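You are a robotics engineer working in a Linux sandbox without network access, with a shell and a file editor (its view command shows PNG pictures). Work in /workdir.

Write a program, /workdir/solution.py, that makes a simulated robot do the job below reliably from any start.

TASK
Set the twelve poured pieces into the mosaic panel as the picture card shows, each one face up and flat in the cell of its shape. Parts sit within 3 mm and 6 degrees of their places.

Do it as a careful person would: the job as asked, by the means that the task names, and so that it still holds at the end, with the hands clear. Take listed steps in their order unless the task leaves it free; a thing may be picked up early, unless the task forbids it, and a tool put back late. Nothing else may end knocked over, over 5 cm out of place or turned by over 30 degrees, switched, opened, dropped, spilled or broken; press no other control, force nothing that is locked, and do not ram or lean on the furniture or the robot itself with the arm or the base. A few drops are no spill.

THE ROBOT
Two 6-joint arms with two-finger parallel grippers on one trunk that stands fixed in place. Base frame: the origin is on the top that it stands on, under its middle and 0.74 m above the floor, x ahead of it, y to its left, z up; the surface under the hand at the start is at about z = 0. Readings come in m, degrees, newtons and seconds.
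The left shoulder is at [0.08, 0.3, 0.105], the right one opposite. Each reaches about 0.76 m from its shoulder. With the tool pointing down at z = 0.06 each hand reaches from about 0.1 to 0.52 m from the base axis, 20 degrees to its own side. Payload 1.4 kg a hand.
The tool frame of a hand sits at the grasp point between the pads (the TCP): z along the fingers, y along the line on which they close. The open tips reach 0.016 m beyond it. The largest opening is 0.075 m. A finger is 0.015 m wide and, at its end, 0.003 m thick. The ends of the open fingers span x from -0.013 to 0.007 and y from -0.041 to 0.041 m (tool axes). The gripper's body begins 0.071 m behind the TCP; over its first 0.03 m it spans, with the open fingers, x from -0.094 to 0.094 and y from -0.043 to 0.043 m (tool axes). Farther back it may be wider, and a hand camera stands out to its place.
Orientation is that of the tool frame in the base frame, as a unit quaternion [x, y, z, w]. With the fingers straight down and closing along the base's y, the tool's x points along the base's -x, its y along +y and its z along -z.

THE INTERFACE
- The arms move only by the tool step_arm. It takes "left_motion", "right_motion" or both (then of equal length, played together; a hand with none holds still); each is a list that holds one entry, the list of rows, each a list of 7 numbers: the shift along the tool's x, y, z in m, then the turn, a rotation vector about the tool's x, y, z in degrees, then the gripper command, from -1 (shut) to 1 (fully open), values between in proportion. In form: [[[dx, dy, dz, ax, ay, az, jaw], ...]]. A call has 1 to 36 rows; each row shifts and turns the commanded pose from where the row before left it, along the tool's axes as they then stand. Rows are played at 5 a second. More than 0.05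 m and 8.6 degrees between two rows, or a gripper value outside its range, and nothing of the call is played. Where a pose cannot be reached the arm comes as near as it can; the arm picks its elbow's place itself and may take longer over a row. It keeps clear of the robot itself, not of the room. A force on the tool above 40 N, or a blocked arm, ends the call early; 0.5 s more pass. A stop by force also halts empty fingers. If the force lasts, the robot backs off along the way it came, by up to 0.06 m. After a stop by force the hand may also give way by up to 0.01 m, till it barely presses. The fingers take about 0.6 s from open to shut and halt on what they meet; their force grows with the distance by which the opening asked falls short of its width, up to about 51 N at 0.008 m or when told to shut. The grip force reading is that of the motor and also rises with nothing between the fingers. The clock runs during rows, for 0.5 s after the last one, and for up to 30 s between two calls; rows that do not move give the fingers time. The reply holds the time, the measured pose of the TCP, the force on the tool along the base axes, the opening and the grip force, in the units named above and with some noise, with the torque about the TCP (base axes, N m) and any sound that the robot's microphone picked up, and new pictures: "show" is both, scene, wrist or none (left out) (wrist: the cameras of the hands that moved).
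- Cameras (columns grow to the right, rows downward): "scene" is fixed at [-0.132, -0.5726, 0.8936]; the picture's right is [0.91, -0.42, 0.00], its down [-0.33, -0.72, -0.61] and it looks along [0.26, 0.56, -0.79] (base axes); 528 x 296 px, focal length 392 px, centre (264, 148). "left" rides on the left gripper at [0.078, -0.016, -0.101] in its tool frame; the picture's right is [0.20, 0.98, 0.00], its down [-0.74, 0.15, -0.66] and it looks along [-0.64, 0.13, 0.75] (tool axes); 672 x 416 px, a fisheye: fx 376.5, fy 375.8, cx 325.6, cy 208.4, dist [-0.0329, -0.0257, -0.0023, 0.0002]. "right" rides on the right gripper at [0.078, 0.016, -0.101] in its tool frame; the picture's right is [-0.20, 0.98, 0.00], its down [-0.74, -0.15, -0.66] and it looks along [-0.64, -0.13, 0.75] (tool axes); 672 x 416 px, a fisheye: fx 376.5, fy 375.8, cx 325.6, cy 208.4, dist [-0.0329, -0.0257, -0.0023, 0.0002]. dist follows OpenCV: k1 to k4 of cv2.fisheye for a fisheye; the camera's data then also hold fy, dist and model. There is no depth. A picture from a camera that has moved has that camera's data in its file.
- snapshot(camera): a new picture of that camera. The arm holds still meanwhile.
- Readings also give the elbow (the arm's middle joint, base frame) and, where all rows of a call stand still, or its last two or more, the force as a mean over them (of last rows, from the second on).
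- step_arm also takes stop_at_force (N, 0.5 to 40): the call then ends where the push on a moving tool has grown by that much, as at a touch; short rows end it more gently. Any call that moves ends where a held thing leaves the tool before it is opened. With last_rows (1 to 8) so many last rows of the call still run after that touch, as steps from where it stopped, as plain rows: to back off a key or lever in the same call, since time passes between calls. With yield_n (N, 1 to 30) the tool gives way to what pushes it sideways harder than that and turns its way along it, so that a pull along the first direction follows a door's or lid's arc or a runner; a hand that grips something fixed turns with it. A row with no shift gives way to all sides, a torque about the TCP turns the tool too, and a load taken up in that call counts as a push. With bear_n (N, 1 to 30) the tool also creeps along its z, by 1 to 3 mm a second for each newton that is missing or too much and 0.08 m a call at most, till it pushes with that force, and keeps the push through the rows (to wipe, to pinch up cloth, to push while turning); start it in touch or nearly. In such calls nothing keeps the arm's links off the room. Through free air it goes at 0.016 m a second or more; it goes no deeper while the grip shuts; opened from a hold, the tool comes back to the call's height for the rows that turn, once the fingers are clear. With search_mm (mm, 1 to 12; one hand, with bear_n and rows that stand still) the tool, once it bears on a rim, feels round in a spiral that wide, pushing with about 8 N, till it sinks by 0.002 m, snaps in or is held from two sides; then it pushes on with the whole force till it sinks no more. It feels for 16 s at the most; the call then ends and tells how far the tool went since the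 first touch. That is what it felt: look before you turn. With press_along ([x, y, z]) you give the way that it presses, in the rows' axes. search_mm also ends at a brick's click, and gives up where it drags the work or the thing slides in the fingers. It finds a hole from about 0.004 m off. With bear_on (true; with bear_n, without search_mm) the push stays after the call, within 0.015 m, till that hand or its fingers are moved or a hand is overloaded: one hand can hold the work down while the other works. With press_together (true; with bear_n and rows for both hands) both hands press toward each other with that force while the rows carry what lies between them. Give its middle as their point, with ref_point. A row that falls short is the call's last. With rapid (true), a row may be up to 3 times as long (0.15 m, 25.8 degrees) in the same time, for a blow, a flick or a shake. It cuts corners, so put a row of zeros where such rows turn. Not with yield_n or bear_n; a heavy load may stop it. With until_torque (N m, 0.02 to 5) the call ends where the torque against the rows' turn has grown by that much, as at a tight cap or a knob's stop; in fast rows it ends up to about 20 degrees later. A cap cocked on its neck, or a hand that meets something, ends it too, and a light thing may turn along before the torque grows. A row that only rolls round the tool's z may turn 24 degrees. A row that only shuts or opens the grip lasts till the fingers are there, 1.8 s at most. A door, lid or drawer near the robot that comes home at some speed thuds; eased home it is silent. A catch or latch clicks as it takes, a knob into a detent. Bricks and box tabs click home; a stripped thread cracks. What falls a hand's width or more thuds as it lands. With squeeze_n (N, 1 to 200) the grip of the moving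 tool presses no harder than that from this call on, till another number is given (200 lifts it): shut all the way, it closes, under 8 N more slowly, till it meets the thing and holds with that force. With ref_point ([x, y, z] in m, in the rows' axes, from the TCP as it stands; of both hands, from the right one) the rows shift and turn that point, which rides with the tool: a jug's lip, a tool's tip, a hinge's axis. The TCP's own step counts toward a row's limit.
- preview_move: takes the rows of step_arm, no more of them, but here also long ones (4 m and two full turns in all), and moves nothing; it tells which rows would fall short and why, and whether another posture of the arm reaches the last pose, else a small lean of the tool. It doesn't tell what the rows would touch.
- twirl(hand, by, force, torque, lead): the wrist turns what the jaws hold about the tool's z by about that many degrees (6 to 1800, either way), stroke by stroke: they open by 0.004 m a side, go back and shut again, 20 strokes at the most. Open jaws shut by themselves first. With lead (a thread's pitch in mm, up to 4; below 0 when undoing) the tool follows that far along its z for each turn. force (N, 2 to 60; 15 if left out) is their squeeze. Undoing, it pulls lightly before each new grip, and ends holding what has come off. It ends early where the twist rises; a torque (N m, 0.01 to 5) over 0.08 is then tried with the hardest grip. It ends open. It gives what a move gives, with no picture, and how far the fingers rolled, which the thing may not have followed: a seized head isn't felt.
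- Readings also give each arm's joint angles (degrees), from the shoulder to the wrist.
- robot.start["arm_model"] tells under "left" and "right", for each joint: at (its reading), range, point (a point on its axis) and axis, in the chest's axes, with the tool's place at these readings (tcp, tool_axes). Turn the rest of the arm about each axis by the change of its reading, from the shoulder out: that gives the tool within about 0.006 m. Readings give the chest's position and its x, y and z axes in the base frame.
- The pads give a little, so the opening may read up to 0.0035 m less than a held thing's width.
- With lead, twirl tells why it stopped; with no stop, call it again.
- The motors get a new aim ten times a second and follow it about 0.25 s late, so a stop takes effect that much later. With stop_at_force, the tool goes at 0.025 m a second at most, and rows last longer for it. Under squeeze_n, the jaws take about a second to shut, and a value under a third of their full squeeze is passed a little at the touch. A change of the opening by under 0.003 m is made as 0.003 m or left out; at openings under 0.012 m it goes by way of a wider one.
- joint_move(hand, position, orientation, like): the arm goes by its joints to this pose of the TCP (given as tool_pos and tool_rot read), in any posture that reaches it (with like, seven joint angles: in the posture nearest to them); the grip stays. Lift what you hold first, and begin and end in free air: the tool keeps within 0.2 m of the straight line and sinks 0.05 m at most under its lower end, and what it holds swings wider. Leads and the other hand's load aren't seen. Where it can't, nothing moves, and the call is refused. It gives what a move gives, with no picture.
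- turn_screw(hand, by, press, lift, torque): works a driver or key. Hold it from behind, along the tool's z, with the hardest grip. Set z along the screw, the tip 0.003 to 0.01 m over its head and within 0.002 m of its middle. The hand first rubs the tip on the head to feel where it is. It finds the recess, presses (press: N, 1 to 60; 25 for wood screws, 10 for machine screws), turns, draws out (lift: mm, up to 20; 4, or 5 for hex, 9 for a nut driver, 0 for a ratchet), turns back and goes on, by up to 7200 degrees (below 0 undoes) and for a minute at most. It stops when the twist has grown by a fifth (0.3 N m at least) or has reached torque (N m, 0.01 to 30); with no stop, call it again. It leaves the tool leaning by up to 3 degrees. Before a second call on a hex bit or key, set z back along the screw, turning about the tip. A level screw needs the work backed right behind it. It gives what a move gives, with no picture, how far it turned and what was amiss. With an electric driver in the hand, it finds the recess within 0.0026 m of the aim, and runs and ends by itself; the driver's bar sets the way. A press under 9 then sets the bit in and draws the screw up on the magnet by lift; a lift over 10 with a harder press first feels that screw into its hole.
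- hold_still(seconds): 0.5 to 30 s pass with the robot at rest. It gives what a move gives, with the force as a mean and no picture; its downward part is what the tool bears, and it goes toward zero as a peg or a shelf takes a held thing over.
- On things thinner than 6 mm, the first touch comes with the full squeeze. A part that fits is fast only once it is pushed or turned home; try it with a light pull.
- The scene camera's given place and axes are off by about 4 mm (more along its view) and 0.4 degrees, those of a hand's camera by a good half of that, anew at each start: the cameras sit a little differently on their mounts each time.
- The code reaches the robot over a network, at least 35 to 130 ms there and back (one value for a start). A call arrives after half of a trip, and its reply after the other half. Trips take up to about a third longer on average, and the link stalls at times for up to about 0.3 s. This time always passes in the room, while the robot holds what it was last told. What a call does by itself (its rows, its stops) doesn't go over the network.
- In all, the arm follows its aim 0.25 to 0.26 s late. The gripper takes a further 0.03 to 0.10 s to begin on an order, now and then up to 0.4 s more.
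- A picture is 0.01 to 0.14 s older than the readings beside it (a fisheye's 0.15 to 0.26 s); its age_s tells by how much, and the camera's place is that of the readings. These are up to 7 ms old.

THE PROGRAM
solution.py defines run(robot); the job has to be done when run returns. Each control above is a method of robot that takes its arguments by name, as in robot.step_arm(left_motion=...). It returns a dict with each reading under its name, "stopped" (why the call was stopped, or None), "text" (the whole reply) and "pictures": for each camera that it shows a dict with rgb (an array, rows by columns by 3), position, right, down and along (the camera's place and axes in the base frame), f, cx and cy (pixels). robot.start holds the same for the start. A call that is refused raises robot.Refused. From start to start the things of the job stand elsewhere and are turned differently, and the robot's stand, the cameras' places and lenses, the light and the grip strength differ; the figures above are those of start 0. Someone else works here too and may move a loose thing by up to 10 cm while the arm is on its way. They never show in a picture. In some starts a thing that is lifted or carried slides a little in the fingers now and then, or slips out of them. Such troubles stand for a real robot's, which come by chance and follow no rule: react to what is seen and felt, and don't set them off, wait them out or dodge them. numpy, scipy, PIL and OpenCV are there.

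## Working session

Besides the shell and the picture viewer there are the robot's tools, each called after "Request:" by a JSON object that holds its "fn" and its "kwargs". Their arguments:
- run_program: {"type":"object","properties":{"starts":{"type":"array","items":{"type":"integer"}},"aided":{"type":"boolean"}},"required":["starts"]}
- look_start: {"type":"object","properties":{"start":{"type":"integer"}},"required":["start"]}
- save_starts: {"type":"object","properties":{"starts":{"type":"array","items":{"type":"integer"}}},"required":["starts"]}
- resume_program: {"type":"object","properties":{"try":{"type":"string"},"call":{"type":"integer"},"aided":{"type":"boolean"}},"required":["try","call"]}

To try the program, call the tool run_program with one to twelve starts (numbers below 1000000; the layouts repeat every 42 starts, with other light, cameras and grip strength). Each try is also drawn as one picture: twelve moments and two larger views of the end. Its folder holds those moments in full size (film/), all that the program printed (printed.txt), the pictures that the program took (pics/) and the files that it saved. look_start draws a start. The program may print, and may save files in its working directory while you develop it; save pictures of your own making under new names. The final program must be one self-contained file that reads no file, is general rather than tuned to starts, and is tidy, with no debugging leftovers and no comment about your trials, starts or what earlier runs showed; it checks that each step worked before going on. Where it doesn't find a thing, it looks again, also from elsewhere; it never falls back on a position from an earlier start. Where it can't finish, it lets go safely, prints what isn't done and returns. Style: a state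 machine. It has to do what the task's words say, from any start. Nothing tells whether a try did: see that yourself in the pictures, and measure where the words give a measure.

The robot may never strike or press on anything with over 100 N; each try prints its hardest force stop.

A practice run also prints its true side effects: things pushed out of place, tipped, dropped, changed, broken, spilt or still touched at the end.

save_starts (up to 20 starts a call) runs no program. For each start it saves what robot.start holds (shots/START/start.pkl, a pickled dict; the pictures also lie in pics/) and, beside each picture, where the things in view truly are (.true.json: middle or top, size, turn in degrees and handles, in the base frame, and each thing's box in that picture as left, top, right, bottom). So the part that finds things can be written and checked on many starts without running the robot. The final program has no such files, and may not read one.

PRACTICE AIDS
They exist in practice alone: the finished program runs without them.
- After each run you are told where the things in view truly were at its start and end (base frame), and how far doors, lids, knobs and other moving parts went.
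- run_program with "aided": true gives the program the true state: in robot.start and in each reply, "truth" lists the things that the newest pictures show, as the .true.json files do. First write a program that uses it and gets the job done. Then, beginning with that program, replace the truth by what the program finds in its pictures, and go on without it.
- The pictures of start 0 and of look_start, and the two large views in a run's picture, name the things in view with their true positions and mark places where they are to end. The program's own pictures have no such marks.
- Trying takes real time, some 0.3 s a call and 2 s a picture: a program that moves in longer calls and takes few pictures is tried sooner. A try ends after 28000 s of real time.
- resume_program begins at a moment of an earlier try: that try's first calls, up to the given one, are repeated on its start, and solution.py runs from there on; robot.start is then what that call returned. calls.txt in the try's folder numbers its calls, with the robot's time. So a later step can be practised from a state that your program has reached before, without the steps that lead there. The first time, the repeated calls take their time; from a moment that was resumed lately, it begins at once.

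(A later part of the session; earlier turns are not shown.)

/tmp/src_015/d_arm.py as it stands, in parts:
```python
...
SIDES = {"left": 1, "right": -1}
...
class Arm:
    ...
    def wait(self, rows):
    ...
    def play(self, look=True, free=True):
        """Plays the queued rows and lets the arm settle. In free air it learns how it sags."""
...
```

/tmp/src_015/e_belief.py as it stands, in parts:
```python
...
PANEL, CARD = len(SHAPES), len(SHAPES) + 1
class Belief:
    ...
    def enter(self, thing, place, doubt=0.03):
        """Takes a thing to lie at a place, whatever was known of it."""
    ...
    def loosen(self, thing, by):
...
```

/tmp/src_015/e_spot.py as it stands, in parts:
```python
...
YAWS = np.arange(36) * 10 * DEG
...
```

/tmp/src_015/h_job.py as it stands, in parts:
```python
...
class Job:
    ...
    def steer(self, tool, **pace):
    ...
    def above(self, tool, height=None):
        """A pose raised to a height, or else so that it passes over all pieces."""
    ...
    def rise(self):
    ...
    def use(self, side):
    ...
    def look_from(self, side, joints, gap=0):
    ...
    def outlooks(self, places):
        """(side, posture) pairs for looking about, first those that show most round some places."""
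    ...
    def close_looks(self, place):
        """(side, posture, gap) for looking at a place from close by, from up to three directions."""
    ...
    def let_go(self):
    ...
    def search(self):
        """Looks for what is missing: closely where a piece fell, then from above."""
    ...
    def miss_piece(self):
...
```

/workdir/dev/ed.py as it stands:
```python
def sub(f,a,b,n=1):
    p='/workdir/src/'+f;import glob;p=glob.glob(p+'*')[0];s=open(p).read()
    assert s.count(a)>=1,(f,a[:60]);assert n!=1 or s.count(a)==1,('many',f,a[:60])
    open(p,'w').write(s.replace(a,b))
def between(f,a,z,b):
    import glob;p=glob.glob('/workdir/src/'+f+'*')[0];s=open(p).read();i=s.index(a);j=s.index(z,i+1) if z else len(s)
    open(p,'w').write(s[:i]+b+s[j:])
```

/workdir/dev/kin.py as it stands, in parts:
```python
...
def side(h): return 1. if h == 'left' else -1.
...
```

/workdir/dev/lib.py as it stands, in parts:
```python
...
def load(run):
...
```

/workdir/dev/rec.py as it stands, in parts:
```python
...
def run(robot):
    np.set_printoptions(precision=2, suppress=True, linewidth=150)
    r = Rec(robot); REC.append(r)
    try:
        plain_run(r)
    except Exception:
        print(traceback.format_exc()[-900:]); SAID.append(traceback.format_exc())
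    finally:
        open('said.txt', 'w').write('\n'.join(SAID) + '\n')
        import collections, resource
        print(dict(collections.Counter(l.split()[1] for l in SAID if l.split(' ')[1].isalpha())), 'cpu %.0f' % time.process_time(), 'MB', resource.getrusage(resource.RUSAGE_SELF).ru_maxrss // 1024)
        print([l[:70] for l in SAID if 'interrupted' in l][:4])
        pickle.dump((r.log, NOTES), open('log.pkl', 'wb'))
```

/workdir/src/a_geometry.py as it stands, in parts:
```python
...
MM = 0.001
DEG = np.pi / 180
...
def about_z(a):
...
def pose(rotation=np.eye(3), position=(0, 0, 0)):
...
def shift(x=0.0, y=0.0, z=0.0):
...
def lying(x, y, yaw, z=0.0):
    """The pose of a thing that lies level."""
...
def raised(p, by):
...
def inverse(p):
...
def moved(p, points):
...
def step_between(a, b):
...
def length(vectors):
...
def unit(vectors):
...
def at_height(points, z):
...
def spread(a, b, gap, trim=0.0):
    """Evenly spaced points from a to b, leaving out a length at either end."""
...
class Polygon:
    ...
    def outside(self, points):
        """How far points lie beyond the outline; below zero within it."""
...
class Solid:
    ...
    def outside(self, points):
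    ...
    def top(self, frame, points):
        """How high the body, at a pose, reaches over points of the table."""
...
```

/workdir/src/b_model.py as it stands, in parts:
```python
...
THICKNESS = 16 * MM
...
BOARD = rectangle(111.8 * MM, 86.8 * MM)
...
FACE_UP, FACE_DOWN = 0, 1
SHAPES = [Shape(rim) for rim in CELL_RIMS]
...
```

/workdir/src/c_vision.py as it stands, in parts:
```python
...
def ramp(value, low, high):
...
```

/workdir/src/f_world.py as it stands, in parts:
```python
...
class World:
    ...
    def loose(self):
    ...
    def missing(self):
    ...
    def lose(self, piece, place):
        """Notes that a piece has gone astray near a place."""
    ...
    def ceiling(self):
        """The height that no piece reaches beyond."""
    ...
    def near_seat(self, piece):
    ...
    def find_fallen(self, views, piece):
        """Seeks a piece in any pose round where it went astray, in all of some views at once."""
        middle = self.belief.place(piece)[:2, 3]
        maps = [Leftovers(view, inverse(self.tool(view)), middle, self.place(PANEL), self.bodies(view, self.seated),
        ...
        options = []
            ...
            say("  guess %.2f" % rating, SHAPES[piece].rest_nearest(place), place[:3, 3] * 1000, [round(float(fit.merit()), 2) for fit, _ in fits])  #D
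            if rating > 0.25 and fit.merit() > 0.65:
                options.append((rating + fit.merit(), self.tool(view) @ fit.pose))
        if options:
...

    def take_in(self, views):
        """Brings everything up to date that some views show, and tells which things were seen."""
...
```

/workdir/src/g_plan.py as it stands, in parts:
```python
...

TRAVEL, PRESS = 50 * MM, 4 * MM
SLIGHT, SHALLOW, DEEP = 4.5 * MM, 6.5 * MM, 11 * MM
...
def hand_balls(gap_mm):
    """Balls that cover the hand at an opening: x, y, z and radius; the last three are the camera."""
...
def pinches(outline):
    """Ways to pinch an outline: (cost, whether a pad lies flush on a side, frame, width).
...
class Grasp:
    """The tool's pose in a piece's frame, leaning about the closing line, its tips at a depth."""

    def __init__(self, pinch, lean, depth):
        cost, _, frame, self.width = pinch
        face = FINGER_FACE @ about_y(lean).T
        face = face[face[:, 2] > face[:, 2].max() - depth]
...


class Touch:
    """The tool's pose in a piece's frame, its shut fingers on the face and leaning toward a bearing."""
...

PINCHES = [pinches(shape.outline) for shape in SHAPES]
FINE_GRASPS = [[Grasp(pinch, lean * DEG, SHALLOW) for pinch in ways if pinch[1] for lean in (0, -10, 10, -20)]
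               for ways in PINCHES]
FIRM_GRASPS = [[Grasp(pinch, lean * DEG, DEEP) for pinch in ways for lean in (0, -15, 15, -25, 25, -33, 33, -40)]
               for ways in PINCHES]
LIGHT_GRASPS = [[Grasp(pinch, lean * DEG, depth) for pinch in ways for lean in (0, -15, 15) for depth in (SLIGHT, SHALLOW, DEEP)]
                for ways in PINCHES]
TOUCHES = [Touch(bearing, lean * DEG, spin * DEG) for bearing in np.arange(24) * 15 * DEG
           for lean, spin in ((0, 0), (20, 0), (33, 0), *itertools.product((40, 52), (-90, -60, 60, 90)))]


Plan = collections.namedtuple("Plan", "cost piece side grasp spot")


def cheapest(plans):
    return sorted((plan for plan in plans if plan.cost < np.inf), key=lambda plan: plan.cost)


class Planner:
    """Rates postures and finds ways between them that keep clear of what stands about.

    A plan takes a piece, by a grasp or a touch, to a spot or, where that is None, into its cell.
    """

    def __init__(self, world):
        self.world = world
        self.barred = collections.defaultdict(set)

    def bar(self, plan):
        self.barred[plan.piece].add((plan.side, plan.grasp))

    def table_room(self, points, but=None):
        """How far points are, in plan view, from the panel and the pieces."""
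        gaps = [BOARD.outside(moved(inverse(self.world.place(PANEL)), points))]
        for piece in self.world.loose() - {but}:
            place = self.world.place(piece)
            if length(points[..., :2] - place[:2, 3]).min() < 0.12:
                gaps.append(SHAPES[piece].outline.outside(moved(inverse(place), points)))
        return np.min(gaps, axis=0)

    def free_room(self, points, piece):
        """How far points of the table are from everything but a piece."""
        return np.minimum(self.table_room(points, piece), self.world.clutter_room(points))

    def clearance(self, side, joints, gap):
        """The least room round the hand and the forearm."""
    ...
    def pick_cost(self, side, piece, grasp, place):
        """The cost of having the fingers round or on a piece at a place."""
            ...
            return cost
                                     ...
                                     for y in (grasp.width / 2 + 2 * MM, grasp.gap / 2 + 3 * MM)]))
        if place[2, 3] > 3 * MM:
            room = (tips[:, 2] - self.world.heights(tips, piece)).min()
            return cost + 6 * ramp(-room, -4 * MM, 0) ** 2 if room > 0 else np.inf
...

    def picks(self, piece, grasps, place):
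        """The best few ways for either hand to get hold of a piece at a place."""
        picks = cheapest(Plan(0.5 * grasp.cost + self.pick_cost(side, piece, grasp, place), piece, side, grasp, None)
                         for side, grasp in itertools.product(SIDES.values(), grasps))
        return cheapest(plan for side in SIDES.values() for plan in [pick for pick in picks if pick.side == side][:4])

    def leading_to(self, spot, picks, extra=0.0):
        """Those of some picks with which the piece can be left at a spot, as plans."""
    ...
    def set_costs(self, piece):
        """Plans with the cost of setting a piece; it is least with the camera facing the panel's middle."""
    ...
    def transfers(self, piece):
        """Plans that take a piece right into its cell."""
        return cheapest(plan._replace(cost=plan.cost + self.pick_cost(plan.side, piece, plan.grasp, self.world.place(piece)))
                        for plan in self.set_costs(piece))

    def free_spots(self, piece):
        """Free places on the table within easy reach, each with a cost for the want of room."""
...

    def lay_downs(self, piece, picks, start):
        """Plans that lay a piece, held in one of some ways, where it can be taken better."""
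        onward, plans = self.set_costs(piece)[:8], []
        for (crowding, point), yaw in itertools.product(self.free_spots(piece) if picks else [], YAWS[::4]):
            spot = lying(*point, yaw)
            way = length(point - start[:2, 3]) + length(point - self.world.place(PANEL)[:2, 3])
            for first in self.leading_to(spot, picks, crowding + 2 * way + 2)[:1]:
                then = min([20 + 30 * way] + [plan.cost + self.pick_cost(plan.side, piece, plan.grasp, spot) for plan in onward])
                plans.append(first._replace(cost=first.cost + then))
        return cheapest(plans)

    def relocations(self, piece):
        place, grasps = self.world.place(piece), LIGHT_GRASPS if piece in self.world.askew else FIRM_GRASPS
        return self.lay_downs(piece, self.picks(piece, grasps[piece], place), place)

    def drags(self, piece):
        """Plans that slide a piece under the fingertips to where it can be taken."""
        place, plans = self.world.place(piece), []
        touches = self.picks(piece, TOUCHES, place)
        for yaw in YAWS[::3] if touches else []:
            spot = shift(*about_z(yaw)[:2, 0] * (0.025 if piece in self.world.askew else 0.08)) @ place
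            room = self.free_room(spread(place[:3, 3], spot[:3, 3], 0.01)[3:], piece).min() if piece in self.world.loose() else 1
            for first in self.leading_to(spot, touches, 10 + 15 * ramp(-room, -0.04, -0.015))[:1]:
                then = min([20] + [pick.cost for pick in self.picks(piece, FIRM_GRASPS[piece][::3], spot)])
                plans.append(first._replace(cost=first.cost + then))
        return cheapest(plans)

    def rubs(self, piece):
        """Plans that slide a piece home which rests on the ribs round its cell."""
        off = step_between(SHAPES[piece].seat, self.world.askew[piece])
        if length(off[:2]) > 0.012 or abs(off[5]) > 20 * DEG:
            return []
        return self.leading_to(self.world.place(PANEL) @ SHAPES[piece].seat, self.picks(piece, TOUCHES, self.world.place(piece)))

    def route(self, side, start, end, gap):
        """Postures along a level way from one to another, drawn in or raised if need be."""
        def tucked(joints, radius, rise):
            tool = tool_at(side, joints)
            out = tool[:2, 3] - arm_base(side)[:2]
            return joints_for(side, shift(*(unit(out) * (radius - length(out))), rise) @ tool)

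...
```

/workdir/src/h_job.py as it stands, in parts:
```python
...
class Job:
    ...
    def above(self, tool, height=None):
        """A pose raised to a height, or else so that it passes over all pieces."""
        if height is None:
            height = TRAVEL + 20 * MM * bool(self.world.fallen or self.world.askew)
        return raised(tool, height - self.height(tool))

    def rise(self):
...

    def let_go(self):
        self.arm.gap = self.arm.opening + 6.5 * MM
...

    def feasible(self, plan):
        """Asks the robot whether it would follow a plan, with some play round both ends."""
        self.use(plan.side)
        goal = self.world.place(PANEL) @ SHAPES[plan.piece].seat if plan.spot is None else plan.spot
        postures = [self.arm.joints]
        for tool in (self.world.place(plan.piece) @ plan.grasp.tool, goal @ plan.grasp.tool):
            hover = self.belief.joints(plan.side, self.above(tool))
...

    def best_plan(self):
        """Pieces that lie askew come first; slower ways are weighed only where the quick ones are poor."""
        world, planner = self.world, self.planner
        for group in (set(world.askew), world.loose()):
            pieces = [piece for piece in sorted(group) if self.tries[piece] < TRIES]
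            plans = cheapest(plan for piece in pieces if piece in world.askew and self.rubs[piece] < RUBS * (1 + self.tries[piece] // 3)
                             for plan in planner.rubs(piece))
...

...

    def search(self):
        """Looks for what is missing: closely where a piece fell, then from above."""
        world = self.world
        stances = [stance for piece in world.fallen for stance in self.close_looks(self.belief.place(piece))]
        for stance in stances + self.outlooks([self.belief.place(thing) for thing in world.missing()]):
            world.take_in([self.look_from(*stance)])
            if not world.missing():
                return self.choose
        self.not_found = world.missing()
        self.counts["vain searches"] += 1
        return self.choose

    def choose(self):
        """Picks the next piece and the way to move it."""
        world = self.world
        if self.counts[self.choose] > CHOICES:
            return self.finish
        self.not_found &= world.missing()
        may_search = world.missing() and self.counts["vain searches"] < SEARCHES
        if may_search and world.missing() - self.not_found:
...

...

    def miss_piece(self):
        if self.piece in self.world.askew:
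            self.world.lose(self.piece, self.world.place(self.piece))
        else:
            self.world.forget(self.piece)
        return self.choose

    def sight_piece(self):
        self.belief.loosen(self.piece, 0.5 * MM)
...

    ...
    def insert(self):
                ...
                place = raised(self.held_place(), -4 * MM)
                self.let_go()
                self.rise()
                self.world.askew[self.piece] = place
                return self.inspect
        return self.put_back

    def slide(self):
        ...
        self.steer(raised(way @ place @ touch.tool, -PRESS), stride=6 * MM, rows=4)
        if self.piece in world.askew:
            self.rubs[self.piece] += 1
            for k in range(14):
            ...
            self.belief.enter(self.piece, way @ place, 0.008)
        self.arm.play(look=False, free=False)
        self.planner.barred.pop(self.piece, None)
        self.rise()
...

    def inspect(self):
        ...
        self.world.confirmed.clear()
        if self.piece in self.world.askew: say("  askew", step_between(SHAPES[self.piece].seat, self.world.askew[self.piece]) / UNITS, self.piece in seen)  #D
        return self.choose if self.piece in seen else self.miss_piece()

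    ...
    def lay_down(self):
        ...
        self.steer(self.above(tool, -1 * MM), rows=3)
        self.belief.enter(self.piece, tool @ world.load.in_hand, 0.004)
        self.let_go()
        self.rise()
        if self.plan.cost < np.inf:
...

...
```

View /tmp/a.png

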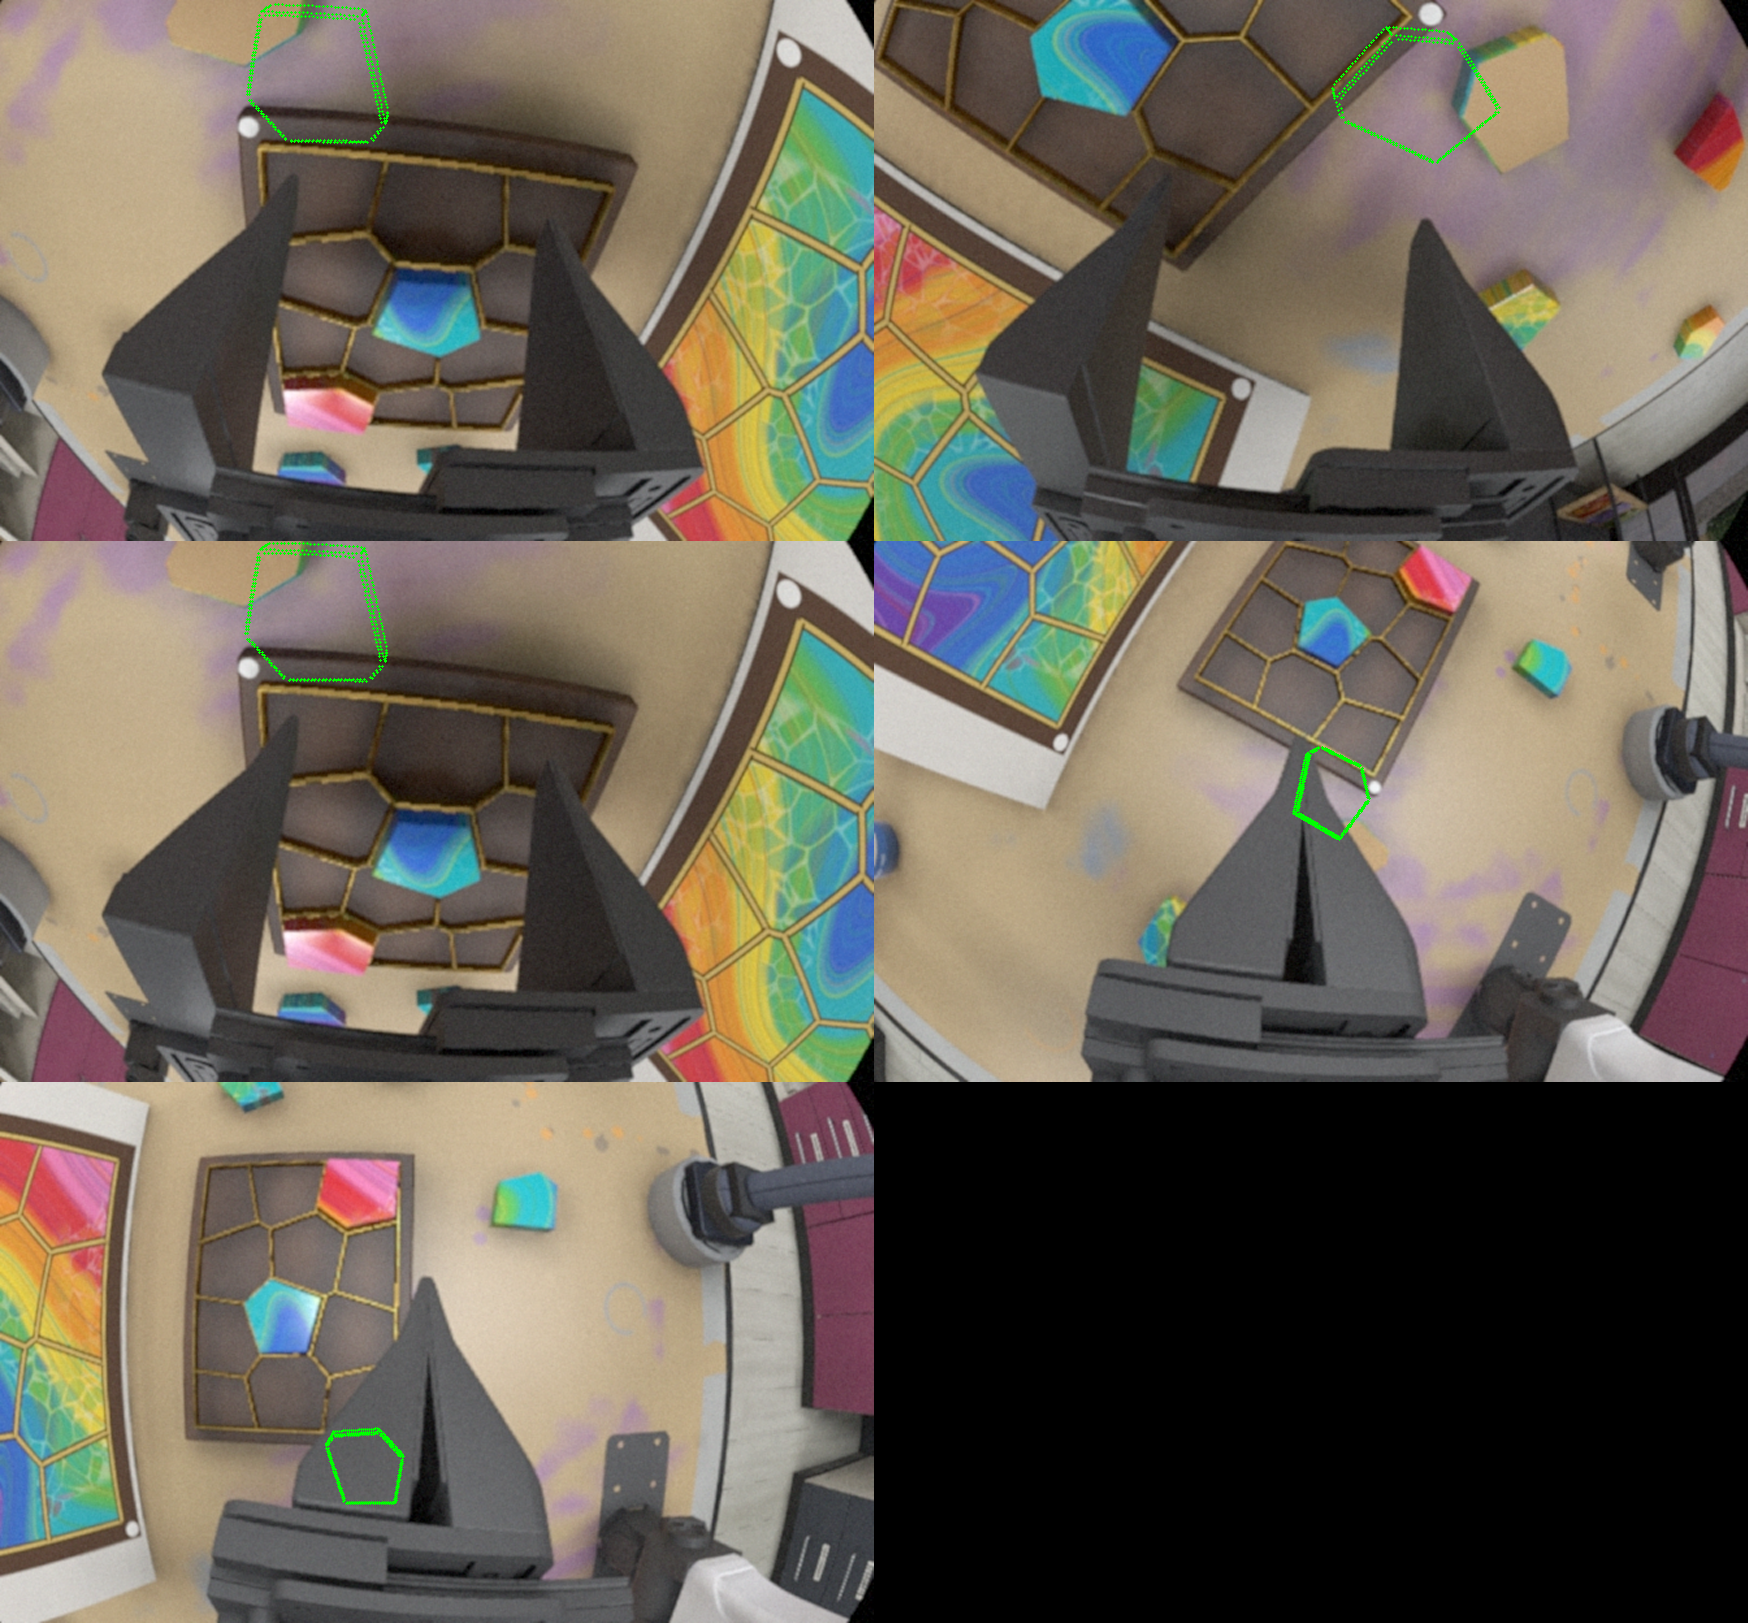

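```bash
cd /workdir/dev; cat > t.py <<'E'
from ed import *
sub('f_','rating > 0.25 and','rating > 0.1 and')
sub('a_','import collections\n','import collections\nimport copy\n')
sub('g_','''    """The tool's pose in a piece's frame, leaning about the closing line, its tips at a depth."""

''','''    """The tool's pose in a piece's frame, leaning about the closing line, its tips at a depth."""

    rest = FACE_UP

''')
sub('g_','''    gap = 0

''','''    gap, rest = 0, FACE_UP

''')
between('g_','PINCHES = [','Plan = ','''PINCHES = [pinches(shape.outline) for shape in SHAPES]
FINE_GRASPS = [[Grasp(pinch, lean * DEG, SHALLOW) for pinch in ways if pinch[1] for lean in (0, -10, 10, -20)]
               for ways in PINCHES]
FIRM_GRASPS = [[Grasp(pinch, lean * DEG, DEEP) for pinch in ways for lean in (0, -15, 15, -25, 25, -33, 33, -40)]
               for ways in PINCHES]
LIGHT_GRASPS = [[Grasp(pinch, lean * DEG, depth) for pinch in ways for lean in (0, -15, 15, -30, 30) for depth in (SLIGHT, SHALLOW, DEEP)]
                for ways in PINCHES]
TOUCHES = [Touch(bearing, lean * DEG, spin * DEG) for bearing in np.arange(36) * 10 * DEG
           for lean, spin in ((0, 0), (20, 0), (33, 0), *itertools.product((40, 46, 52), range(-90, 91, 30)))]


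def altered(way, tool, rest):
    """A copy of a grasp or a touch, with another pose of the tool and another rest to leave the piece in."""
    way = copy.copy(way)
    way.tool, way.rest = tool, rest
    return way


@functools.cache
def from_behind(way, rest=FACE_DOWN):
    return altered(way, pose(np.diag([1, 1, -1]), (0, 0, THICKNESS)) @ way.tool @ np.diag([1, -1, 1, 1]), rest)


@functools.cache
def turning_grasps(piece):
    """Grasps from behind that lean so far that the piece can be stood on a side."""
    def clears_table(grasp, rest):
        balls = hand_balls(round(grasp.gap / MM))
        return (moved(SHAPES[piece].rests[rest] @ grasp.tool, balls[:, :3])[:, 2] - balls[:, 3]).min() > 7 * MM

    grasps = [from_behind(Grasp(pinch, lean * DEG, DEEP - MM), rest) for pinch in PINCHES[piece]
              for lean in (-41, -36, 36, 41) for rest in range(2, len(SHAPES[piece].rests))]
    return [grasp for grasp in grasps if clears_table(grasp, FACE_DOWN) and clears_table(grasp, grasp.rest)]


@functools.cache
def shoves(piece, rest):
    """Touches that begin in the air before the face of a piece that stands on a side."""
    level = SHAPES[piece].rests[rest]
    start = shift(SHOVE * 0.6, 0, 0.85 * SHAPES[piece].solid.top(level, np.zeros(3)) + PRESS - THICKNESS)
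    return [altered(touch, inverse(level) @ start @ touch.tool, rest) for touch in TOUCHES]


''')
sub('g_','TRAVEL, PRESS = 50 * MM, 4 * MM','TRAVEL, PRESS, SHOVE = 50 * MM, 4 * MM, 60 * MM')
between('g_','    def table_room','    def free_room','''    def table_room(self, points, but=None):
        """How far points are, in plan view, from the panel, the pieces and where pieces went astray."""
        world, points = self.world, at_height(points[..., :2], THICKNESS / 2)
        gaps = [BOARD.outside(moved(inverse(world.place(PANEL)), points))]
        for piece in (world.loose() | world.askew | world.fallen) - {but}:
            place = world.place(piece)
            away = length(points[..., :2] - place[:2, 3])
            if piece not in world.loose():
                gaps.append(away - 0.035)
            elif away.min() < 0.12:
                gaps.append(SHAPES[piece].solid.outside(moved(inverse(place), points)))
        return np.min(gaps, axis=0)

''')
sub('g_','''        if place[2, 3] > 3 * MM:
''','''        if piece in self.world.askew and np.allclose(place, self.world.place(piece)):
''')
sub('g_','''        """Plans that take a piece right into its cell."""
        return cheapest(plan._replace(cost=plan.cost + self.pick_cost(plan.side, piece, plan.grasp, self.world.place(piece)))
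                        for plan in self.set_costs(piece))
''','''        """Plans that take a piece right into its cell."""
        return cheapest(plan._replace(cost=plan.cost + self.pick_cost(plan.side, piece, plan.grasp, self.world.place(piece)))
                        for plan in (self.set_costs(piece) if self.world.rest(piece) == FACE_UP else []))
''')
between('g_','    def lay_downs','    def route','''    def lay_downs(self, piece, picks, start):
        """Plans that lay a piece, held in one of some ways, where it can be taken better."""
        turnings = [Plan(25, piece, side, grasp, None) for side in SIDES.values() for grasp in turning_grasps(piece)[:12]]
        onward, plans = {FACE_UP: self.set_costs(piece)[:8], FACE_DOWN: turnings}, []
        for rest, (crowding, point), yaw in itertools.product({pick.grasp.rest for pick in picks}, self.free_spots(piece), YAWS[::4]):
            spot = lying(*point, yaw) @ SHAPES[piece].rests[rest]
            way = length(point - start[:2, 3]) + length(point - self.world.place(PANEL)[:2, 3])
            for first in self.leading_to(spot, [pick for pick in picks if pick.grasp.rest == rest], crowding + 2 * way + 2)[:1]:
                then = 3 * crowding if rest not in onward else min(
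                    [20 + 25 * rest + 30 * way] + [plan.cost + self.pick_cost(plan.side, piece, plan.grasp, spot) for plan in onward[rest]])
                plans.append(first._replace(cost=first.cost + then))
        return cheapest(plans)

    def relocations(self, piece):
        """Plans that lay a piece elsewhere; one that is face down is stood on a side, and from there tipped over."""
        place, rest = self.world.place(piece), self.world.rest(piece)
        grasps = (LIGHT_GRASPS if piece in self.world.askew else FIRM_GRASPS)[piece]
        if rest == FACE_UP:
            return self.lay_downs(piece, self.picks(piece, grasps, place), place)
        if rest == FACE_DOWN:
            return (self.lay_downs(piece, self.picks(piece, turning_grasps(piece), place), place)
                    or self.lay_downs(piece, self.picks(piece, map(from_behind, grasps), place), place))
        way = shift(*-SHOVE * unit(place[:2, 2]))
        return self.leading_to(way @ place, self.picks(piece, shoves(piece, rest), place))

    def drags(self, piece):
        """Plans that slide a piece under the fingertips to where it can be taken."""
        place, rest, plans = self.world.place(piece), self.world.rest(piece), []
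        touches, grasps = ([from_behind(way) if rest == FACE_DOWN else way for way in ways] for ways in (TOUCHES, FIRM_GRASPS[piece][::3]))
        touches = self.picks(piece, touches, place)
        for yaw in YAWS[::3] if touches and rest <= FACE_DOWN else []:
            spot = shift(*about_z(yaw)[:2, 0] * (0.025 if piece in self.world.askew else 0.08)) @ place
            room = self.free_room(spread(place[:3, 3], spot[:3, 3], 0.01)[3:], piece).min() if piece in self.world.loose() else 1
            for first in self.leading_to(spot, touches, 10 + 45 * rest + 15 * ramp(-room, -0.04, -0.015))[:1]:
                then = min([20] + [pick.cost for pick in self.picks(piece, grasps, spot)])
                plans.append(first._replace(cost=first.cost + then))
        return cheapest(plans)

    def rubs(self, piece):
        """Plans that slide a piece home which rests on the ribs round its cell."""
        return self.leading_to(self.world.place(PANEL) @ SHAPES[piece].seat, self.picks(piece, TOUCHES, self.world.place(piece)))

''')
sub('g_','''for side, grasp in itertools.product(SIDES.values(), grasps))
        return cheapest(plan for''','''for grasp in grasps for side in SIDES.values())
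        return cheapest(plan for''')
# ---- job
sub('h_','''        if height is None:
            height = TRAVEL + 20 * MM * bool(self.world.fallen or self.world.askew)
        return raised(tool, height - self.height(tool))
''','''        return raised(tool, (self.world.ceiling() + 20 * MM if height is None else height) - self.height(tool))
''')
between('h_','    def let_go','    def feasible','''    def let_go(self, gap):
        self.arm.gap = gap
        self.arm.wait(4)
        self.world.load = None

''')
sub('h_','''        self.use(plan.side)
        goal =''','''        self.use(plan.side)
        self.rise()
        goal =''')
sub('h_','''        postures = [self.arm.joints]
''','''        postures = [self.arm.goal]
''')
sub('h_','''        for group in (set(world.askew), world.loose()):''','''        for group in (world.askew | {piece for piece in world.loose() if world.rest(piece) > FACE_DOWN}, world.loose()):''')
sub('h_','''if piece in world.askew and self.rubs''','''if world.near_seat(piece) and self.rubs''')
sub('h_','Pieces that lie askew come first','Pieces that lie askew or stand come first')
between('h_','    def search(self)','    def choose','''    def search(self):
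        """Looks for what is missing: closely where a piece went astray, then from above."""
        world = self.world
        for piece in sorted(world.fallen):
            views = []
            for stance in self.close_looks(world.place(piece)):
                if piece in world.fallen:
                    views.append(self.look_from(*stance))
                    world.take_in(views[-1:])
            if piece in world.fallen and views and PANEL not in world.missing():
                world.find_fallen(views, piece)
        for stance in self.outlooks([world.place(thing) for thing in world.missing()]) if world.missing() else []:
            if world.missing():
                world.take_in([self.look_from(*stance)])
        self.not_found = world.missing()
        self.counts["vain searches"] += bool(self.not_found)
        return self.choose

''')
between('h_','    def miss_piece','    def sight_piece','''    def miss_piece(self):
        self.world.lose(self.piece, self.world.place(self.piece))
        return self.choose

''')
sub('h_','''                self.let_go()
                self.rise()
                self.world.askew[self.piece] = place
''','''                self.let_go(self.arm.opening + 6.5 * MM)
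                self.rise()
                self.world.put(self.piece, self.world.place(PANEL) @ place)
''')
between('h_','''        if self.piece in world.askew:
            self.rubs''','''        self.arm.play(look=False, free=False)
        self.planner.barred''','''        if world.near_seat(self.piece):
            self.rubs[self.piece] += 1
            for k in range(14):
                circling = shift(*about_z(k * np.pi / 3)[:2, 0] * 3 * MM * (k < 13))
                self.steer(raised(circling @ way @ place @ touch.tool, -PRESS - k * 0.25 * MM))
            self.belief.loosen(PANEL, 2 * MM)
        world.put(self.piece, way @ place, 0.008)
''')
sub('h_','''step_between(SHAPES[self.piece].seat, self.world.askew[self.piece])''','''step_between(SHAPES[self.piece].seat, self.world.offsets[self.piece])''')
sub('h_','''        self.belief.enter(self.piece, tool @ world.load.in_hand, 0.004)
        self.let_go()
''','''        world.put(self.piece, tool @ world.load.in_hand, 0.004)
        self.let_go(self.plan.grasp.gap)
''')
sub('h_','''            self.let_go()
        self.rise()
        self.arm.play(look=False, free=False)

    def finish''','''            self.let_go(self.plan.grasp.gap)
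        self.rise()
        self.arm.play(look=False, free=False)

    def finish''')
E
python t.py; cat > t.py <<'E'
from lib import *
for k in range(12):
    g=sorted(turning_grasps(k),key=lambda g:g.cost)
    def room(g,r): b=hand_balls(round(g.gap/MM));return round(1000*(moved(SHAPES[k].rests[r]@g.tool,b[:,:3])[:,2]-b[:,3]).min())
    print(k,len(g),collections.Counter(x.rest for x in g),[(x.rest,round(x.cost,1),room(x,1),room(x,x.rest),round(np.arccos(-(SHAPES[k].rests[x.rest]@x.tool)[2,2])/DEG),round(np.arcsin((SHAPES[k].rests[x.rest]@x.tool)[2,1])/DEG)) for x in g[:5]])
E
python t.py | sed 's/np.float64//g'
```

```text
0 7 Counter({4: 4, 2: 2, 3: 1}) [(2, (9.5), 17, 9, 49, 0), (4, (10.4), 28, 9, 54, 4), (2, (10.5), 17, 9, 49, 0), (4, (11.1), 13, 13, 56, 32), (3, (11.3), 13, 9, 56, -32)]
1 33 Counter({2: 14, 5: 12, 3: 5, 4: 2}) [(5, (7.8), 28, 7, 54, -7), (4, (8.8), 13, 8, 58, -35), (2, (8.8), 13, 15, 50, 14), (2, (8.8), 17, 10, 50, -14), (5, (8.8), 13, 8, 54, -27)]
2 5 Counter({4: 5}) [(4, (8.9), 13, 7, 49, -8), (4, (9.0), 13, 8, 53, 24), (4, (10.5), 13, 10, 52, 21), (4, (10.6), 17, 13, 49, 3), (4, (10.6), 13, 10, 49, -3)]
3 25 Counter({2: 10, 4: 7, 3: 4, 5: 3, 6: 1}) [(2, (6.9), 28, 9, 54, 0), (2, (7.9), 28, 9, 54, 0), (2, (8.9), 17, 19, 49, 0), (2, (8.9), 13, 14, 49, 0), (3, (9.1), 17, 10, 49, 0)]
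4 53 Counter({5: 13, 3: 12, 7: 9, 6: 7, 2: 7, 4: 5}) [(4, (8.7), 13, 8, 59, 39), (5, (8.7), 13, 13, 50, -12), (5, (8.7), 17, 9, 50, 12), (7, (8.7), 13, 10, 50, 12), (5, (8.7), 13, 8, 59, 39)]
5 26 Counter({6: 8, 2: 7, 4: 6, 3: 3, 5: 2}) [(4, (8.0), 28, 8, 54, 1), (6, (8.6), 13, 8, 51, -16), (6, (8.6), 13, 8, 51, 18), (6, (8.6), 28, 9, 54, -4), (2, (8.7), 17, 10, 49, 6)]
6 21 Counter({6: 6, 5: 5, 2: 5, 3: 4, 4: 1}) [(5, (8.6), 13, 8, 51, 16), (2, (8.7), 13, 8, 50, -10), (2, (9.1), 13, 10, 54, -27), (6, (9.3), 13, 12, 53, 25), (6, (9.6), 17, 12, 50, -10)]
7 15 Counter({5: 9, 2: 6}) [(2, (9.0), 17, 12, 49, -7), (2, (9.0), 13, 12, 49, 7), (5, (9.8), 13, 16, 49, -7), (5, (9.8), 17, 16, 49, 7), (2, (10.0), 17, 12, 49, -7)]
8 7 Counter({2: 3, 4: 2, 3: 2}) [(4, (9.0), 17, 7, 49, 0), (4, (10.0), 17, 7, 49, 0), (2, (10.1), 28, 8, 54, 0), (3, (11.4), 17, 17, 49, 0), (3, (11.4), 13, 11, 49, 0)]
9 19 Counter({2: 9, 4: 7, 6: 1, 5: 1, 3: 1}) [(2, (7.7), 28, 7, 54, -1), (2, (8.7), 13, 9, 55, 29), (2, (8.7), 13, 9, 56, 31), (4, (9.4), 17, 16, 49, -8), (4, (9.4), 13, 16, 49, 8)]
10 24 Counter({5: 13, 3: 5, 4: 4, 6: 2}) [(5, (8.6), 13, 9, 51, 18), (3, (8.6), 13, 7, 50, 12), (3, (9.2), 13, 12, 59, 37), (5, (9.5), 20, 7, 54, 0), (5, (9.5), 28, 13, 54, 0)]
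11 17 Counter({3: 9, 2: 7, 5: 1}) [(2, (9.0), 13, 7, 49, 4), (2, (9.0), 17, 10, 49, -4), (3, (9.4), 28, 12, 54, 6), (3, (9.4), 20, 9, 54, -6), (5, (9.6), 17, 8, 49, 4)]
```

```bash
cd /workdir; ls; wc -l src/*.py dev/*.py solution.py; ls runs | tail -20
```

```text
dev
pics
runs
shots
solution.py
src
start0
   198 src/a_geometry.py
   155 src/b_model.py
   164 src/c_vision.py
   131 src/d_arm.py
   102 src/e_belief.py
   211 src/e_spot.py
   381 src/f_world.py
   322 src/g_plan.py
   457 src/h_job.py
     9 dev/build.py
    31 dev/cam.py
    20 dev/common.py
    28 dev/cover.py
    11 dev/ctl.py
    36 dev/e1.py
    36 dev/e2.py
    43 dev/e3.py
    78 dev/e4.py
    41 dev/e5.py
    29 dev/e6.py
    21 dev/e7.py
     7 dev/ed.py
    54 dev/fing.py
    39 dev/fit2.py
   111 dev/fitpanel.py
    23 dev/hue.py
    19 dev/k0.py
    45 dev/kin.py
    40 dev/layouts.py
    78 dev/lib.py
    15 dev/moved.py
    51 dev/pan.py
    36 dev/pc.py
    82 dev/rec.py
    26 dev/selfc.py
    22 dev/selfc2.py
    13 dev/sheet.py
    16 dev/show.py
    13 dev/slips.py
     5 dev/t.py
  2038 solution.py
  5237 total
012_start0
012_start15
013_start1
013_start3
013_start4
013_start5
013_start6
013_start7
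013_start8
013_start9
014_start12
014_start3
015_start12
015_start29
015_start3
015_start31
015_start37
015_start39
015_start4
015_start7
```

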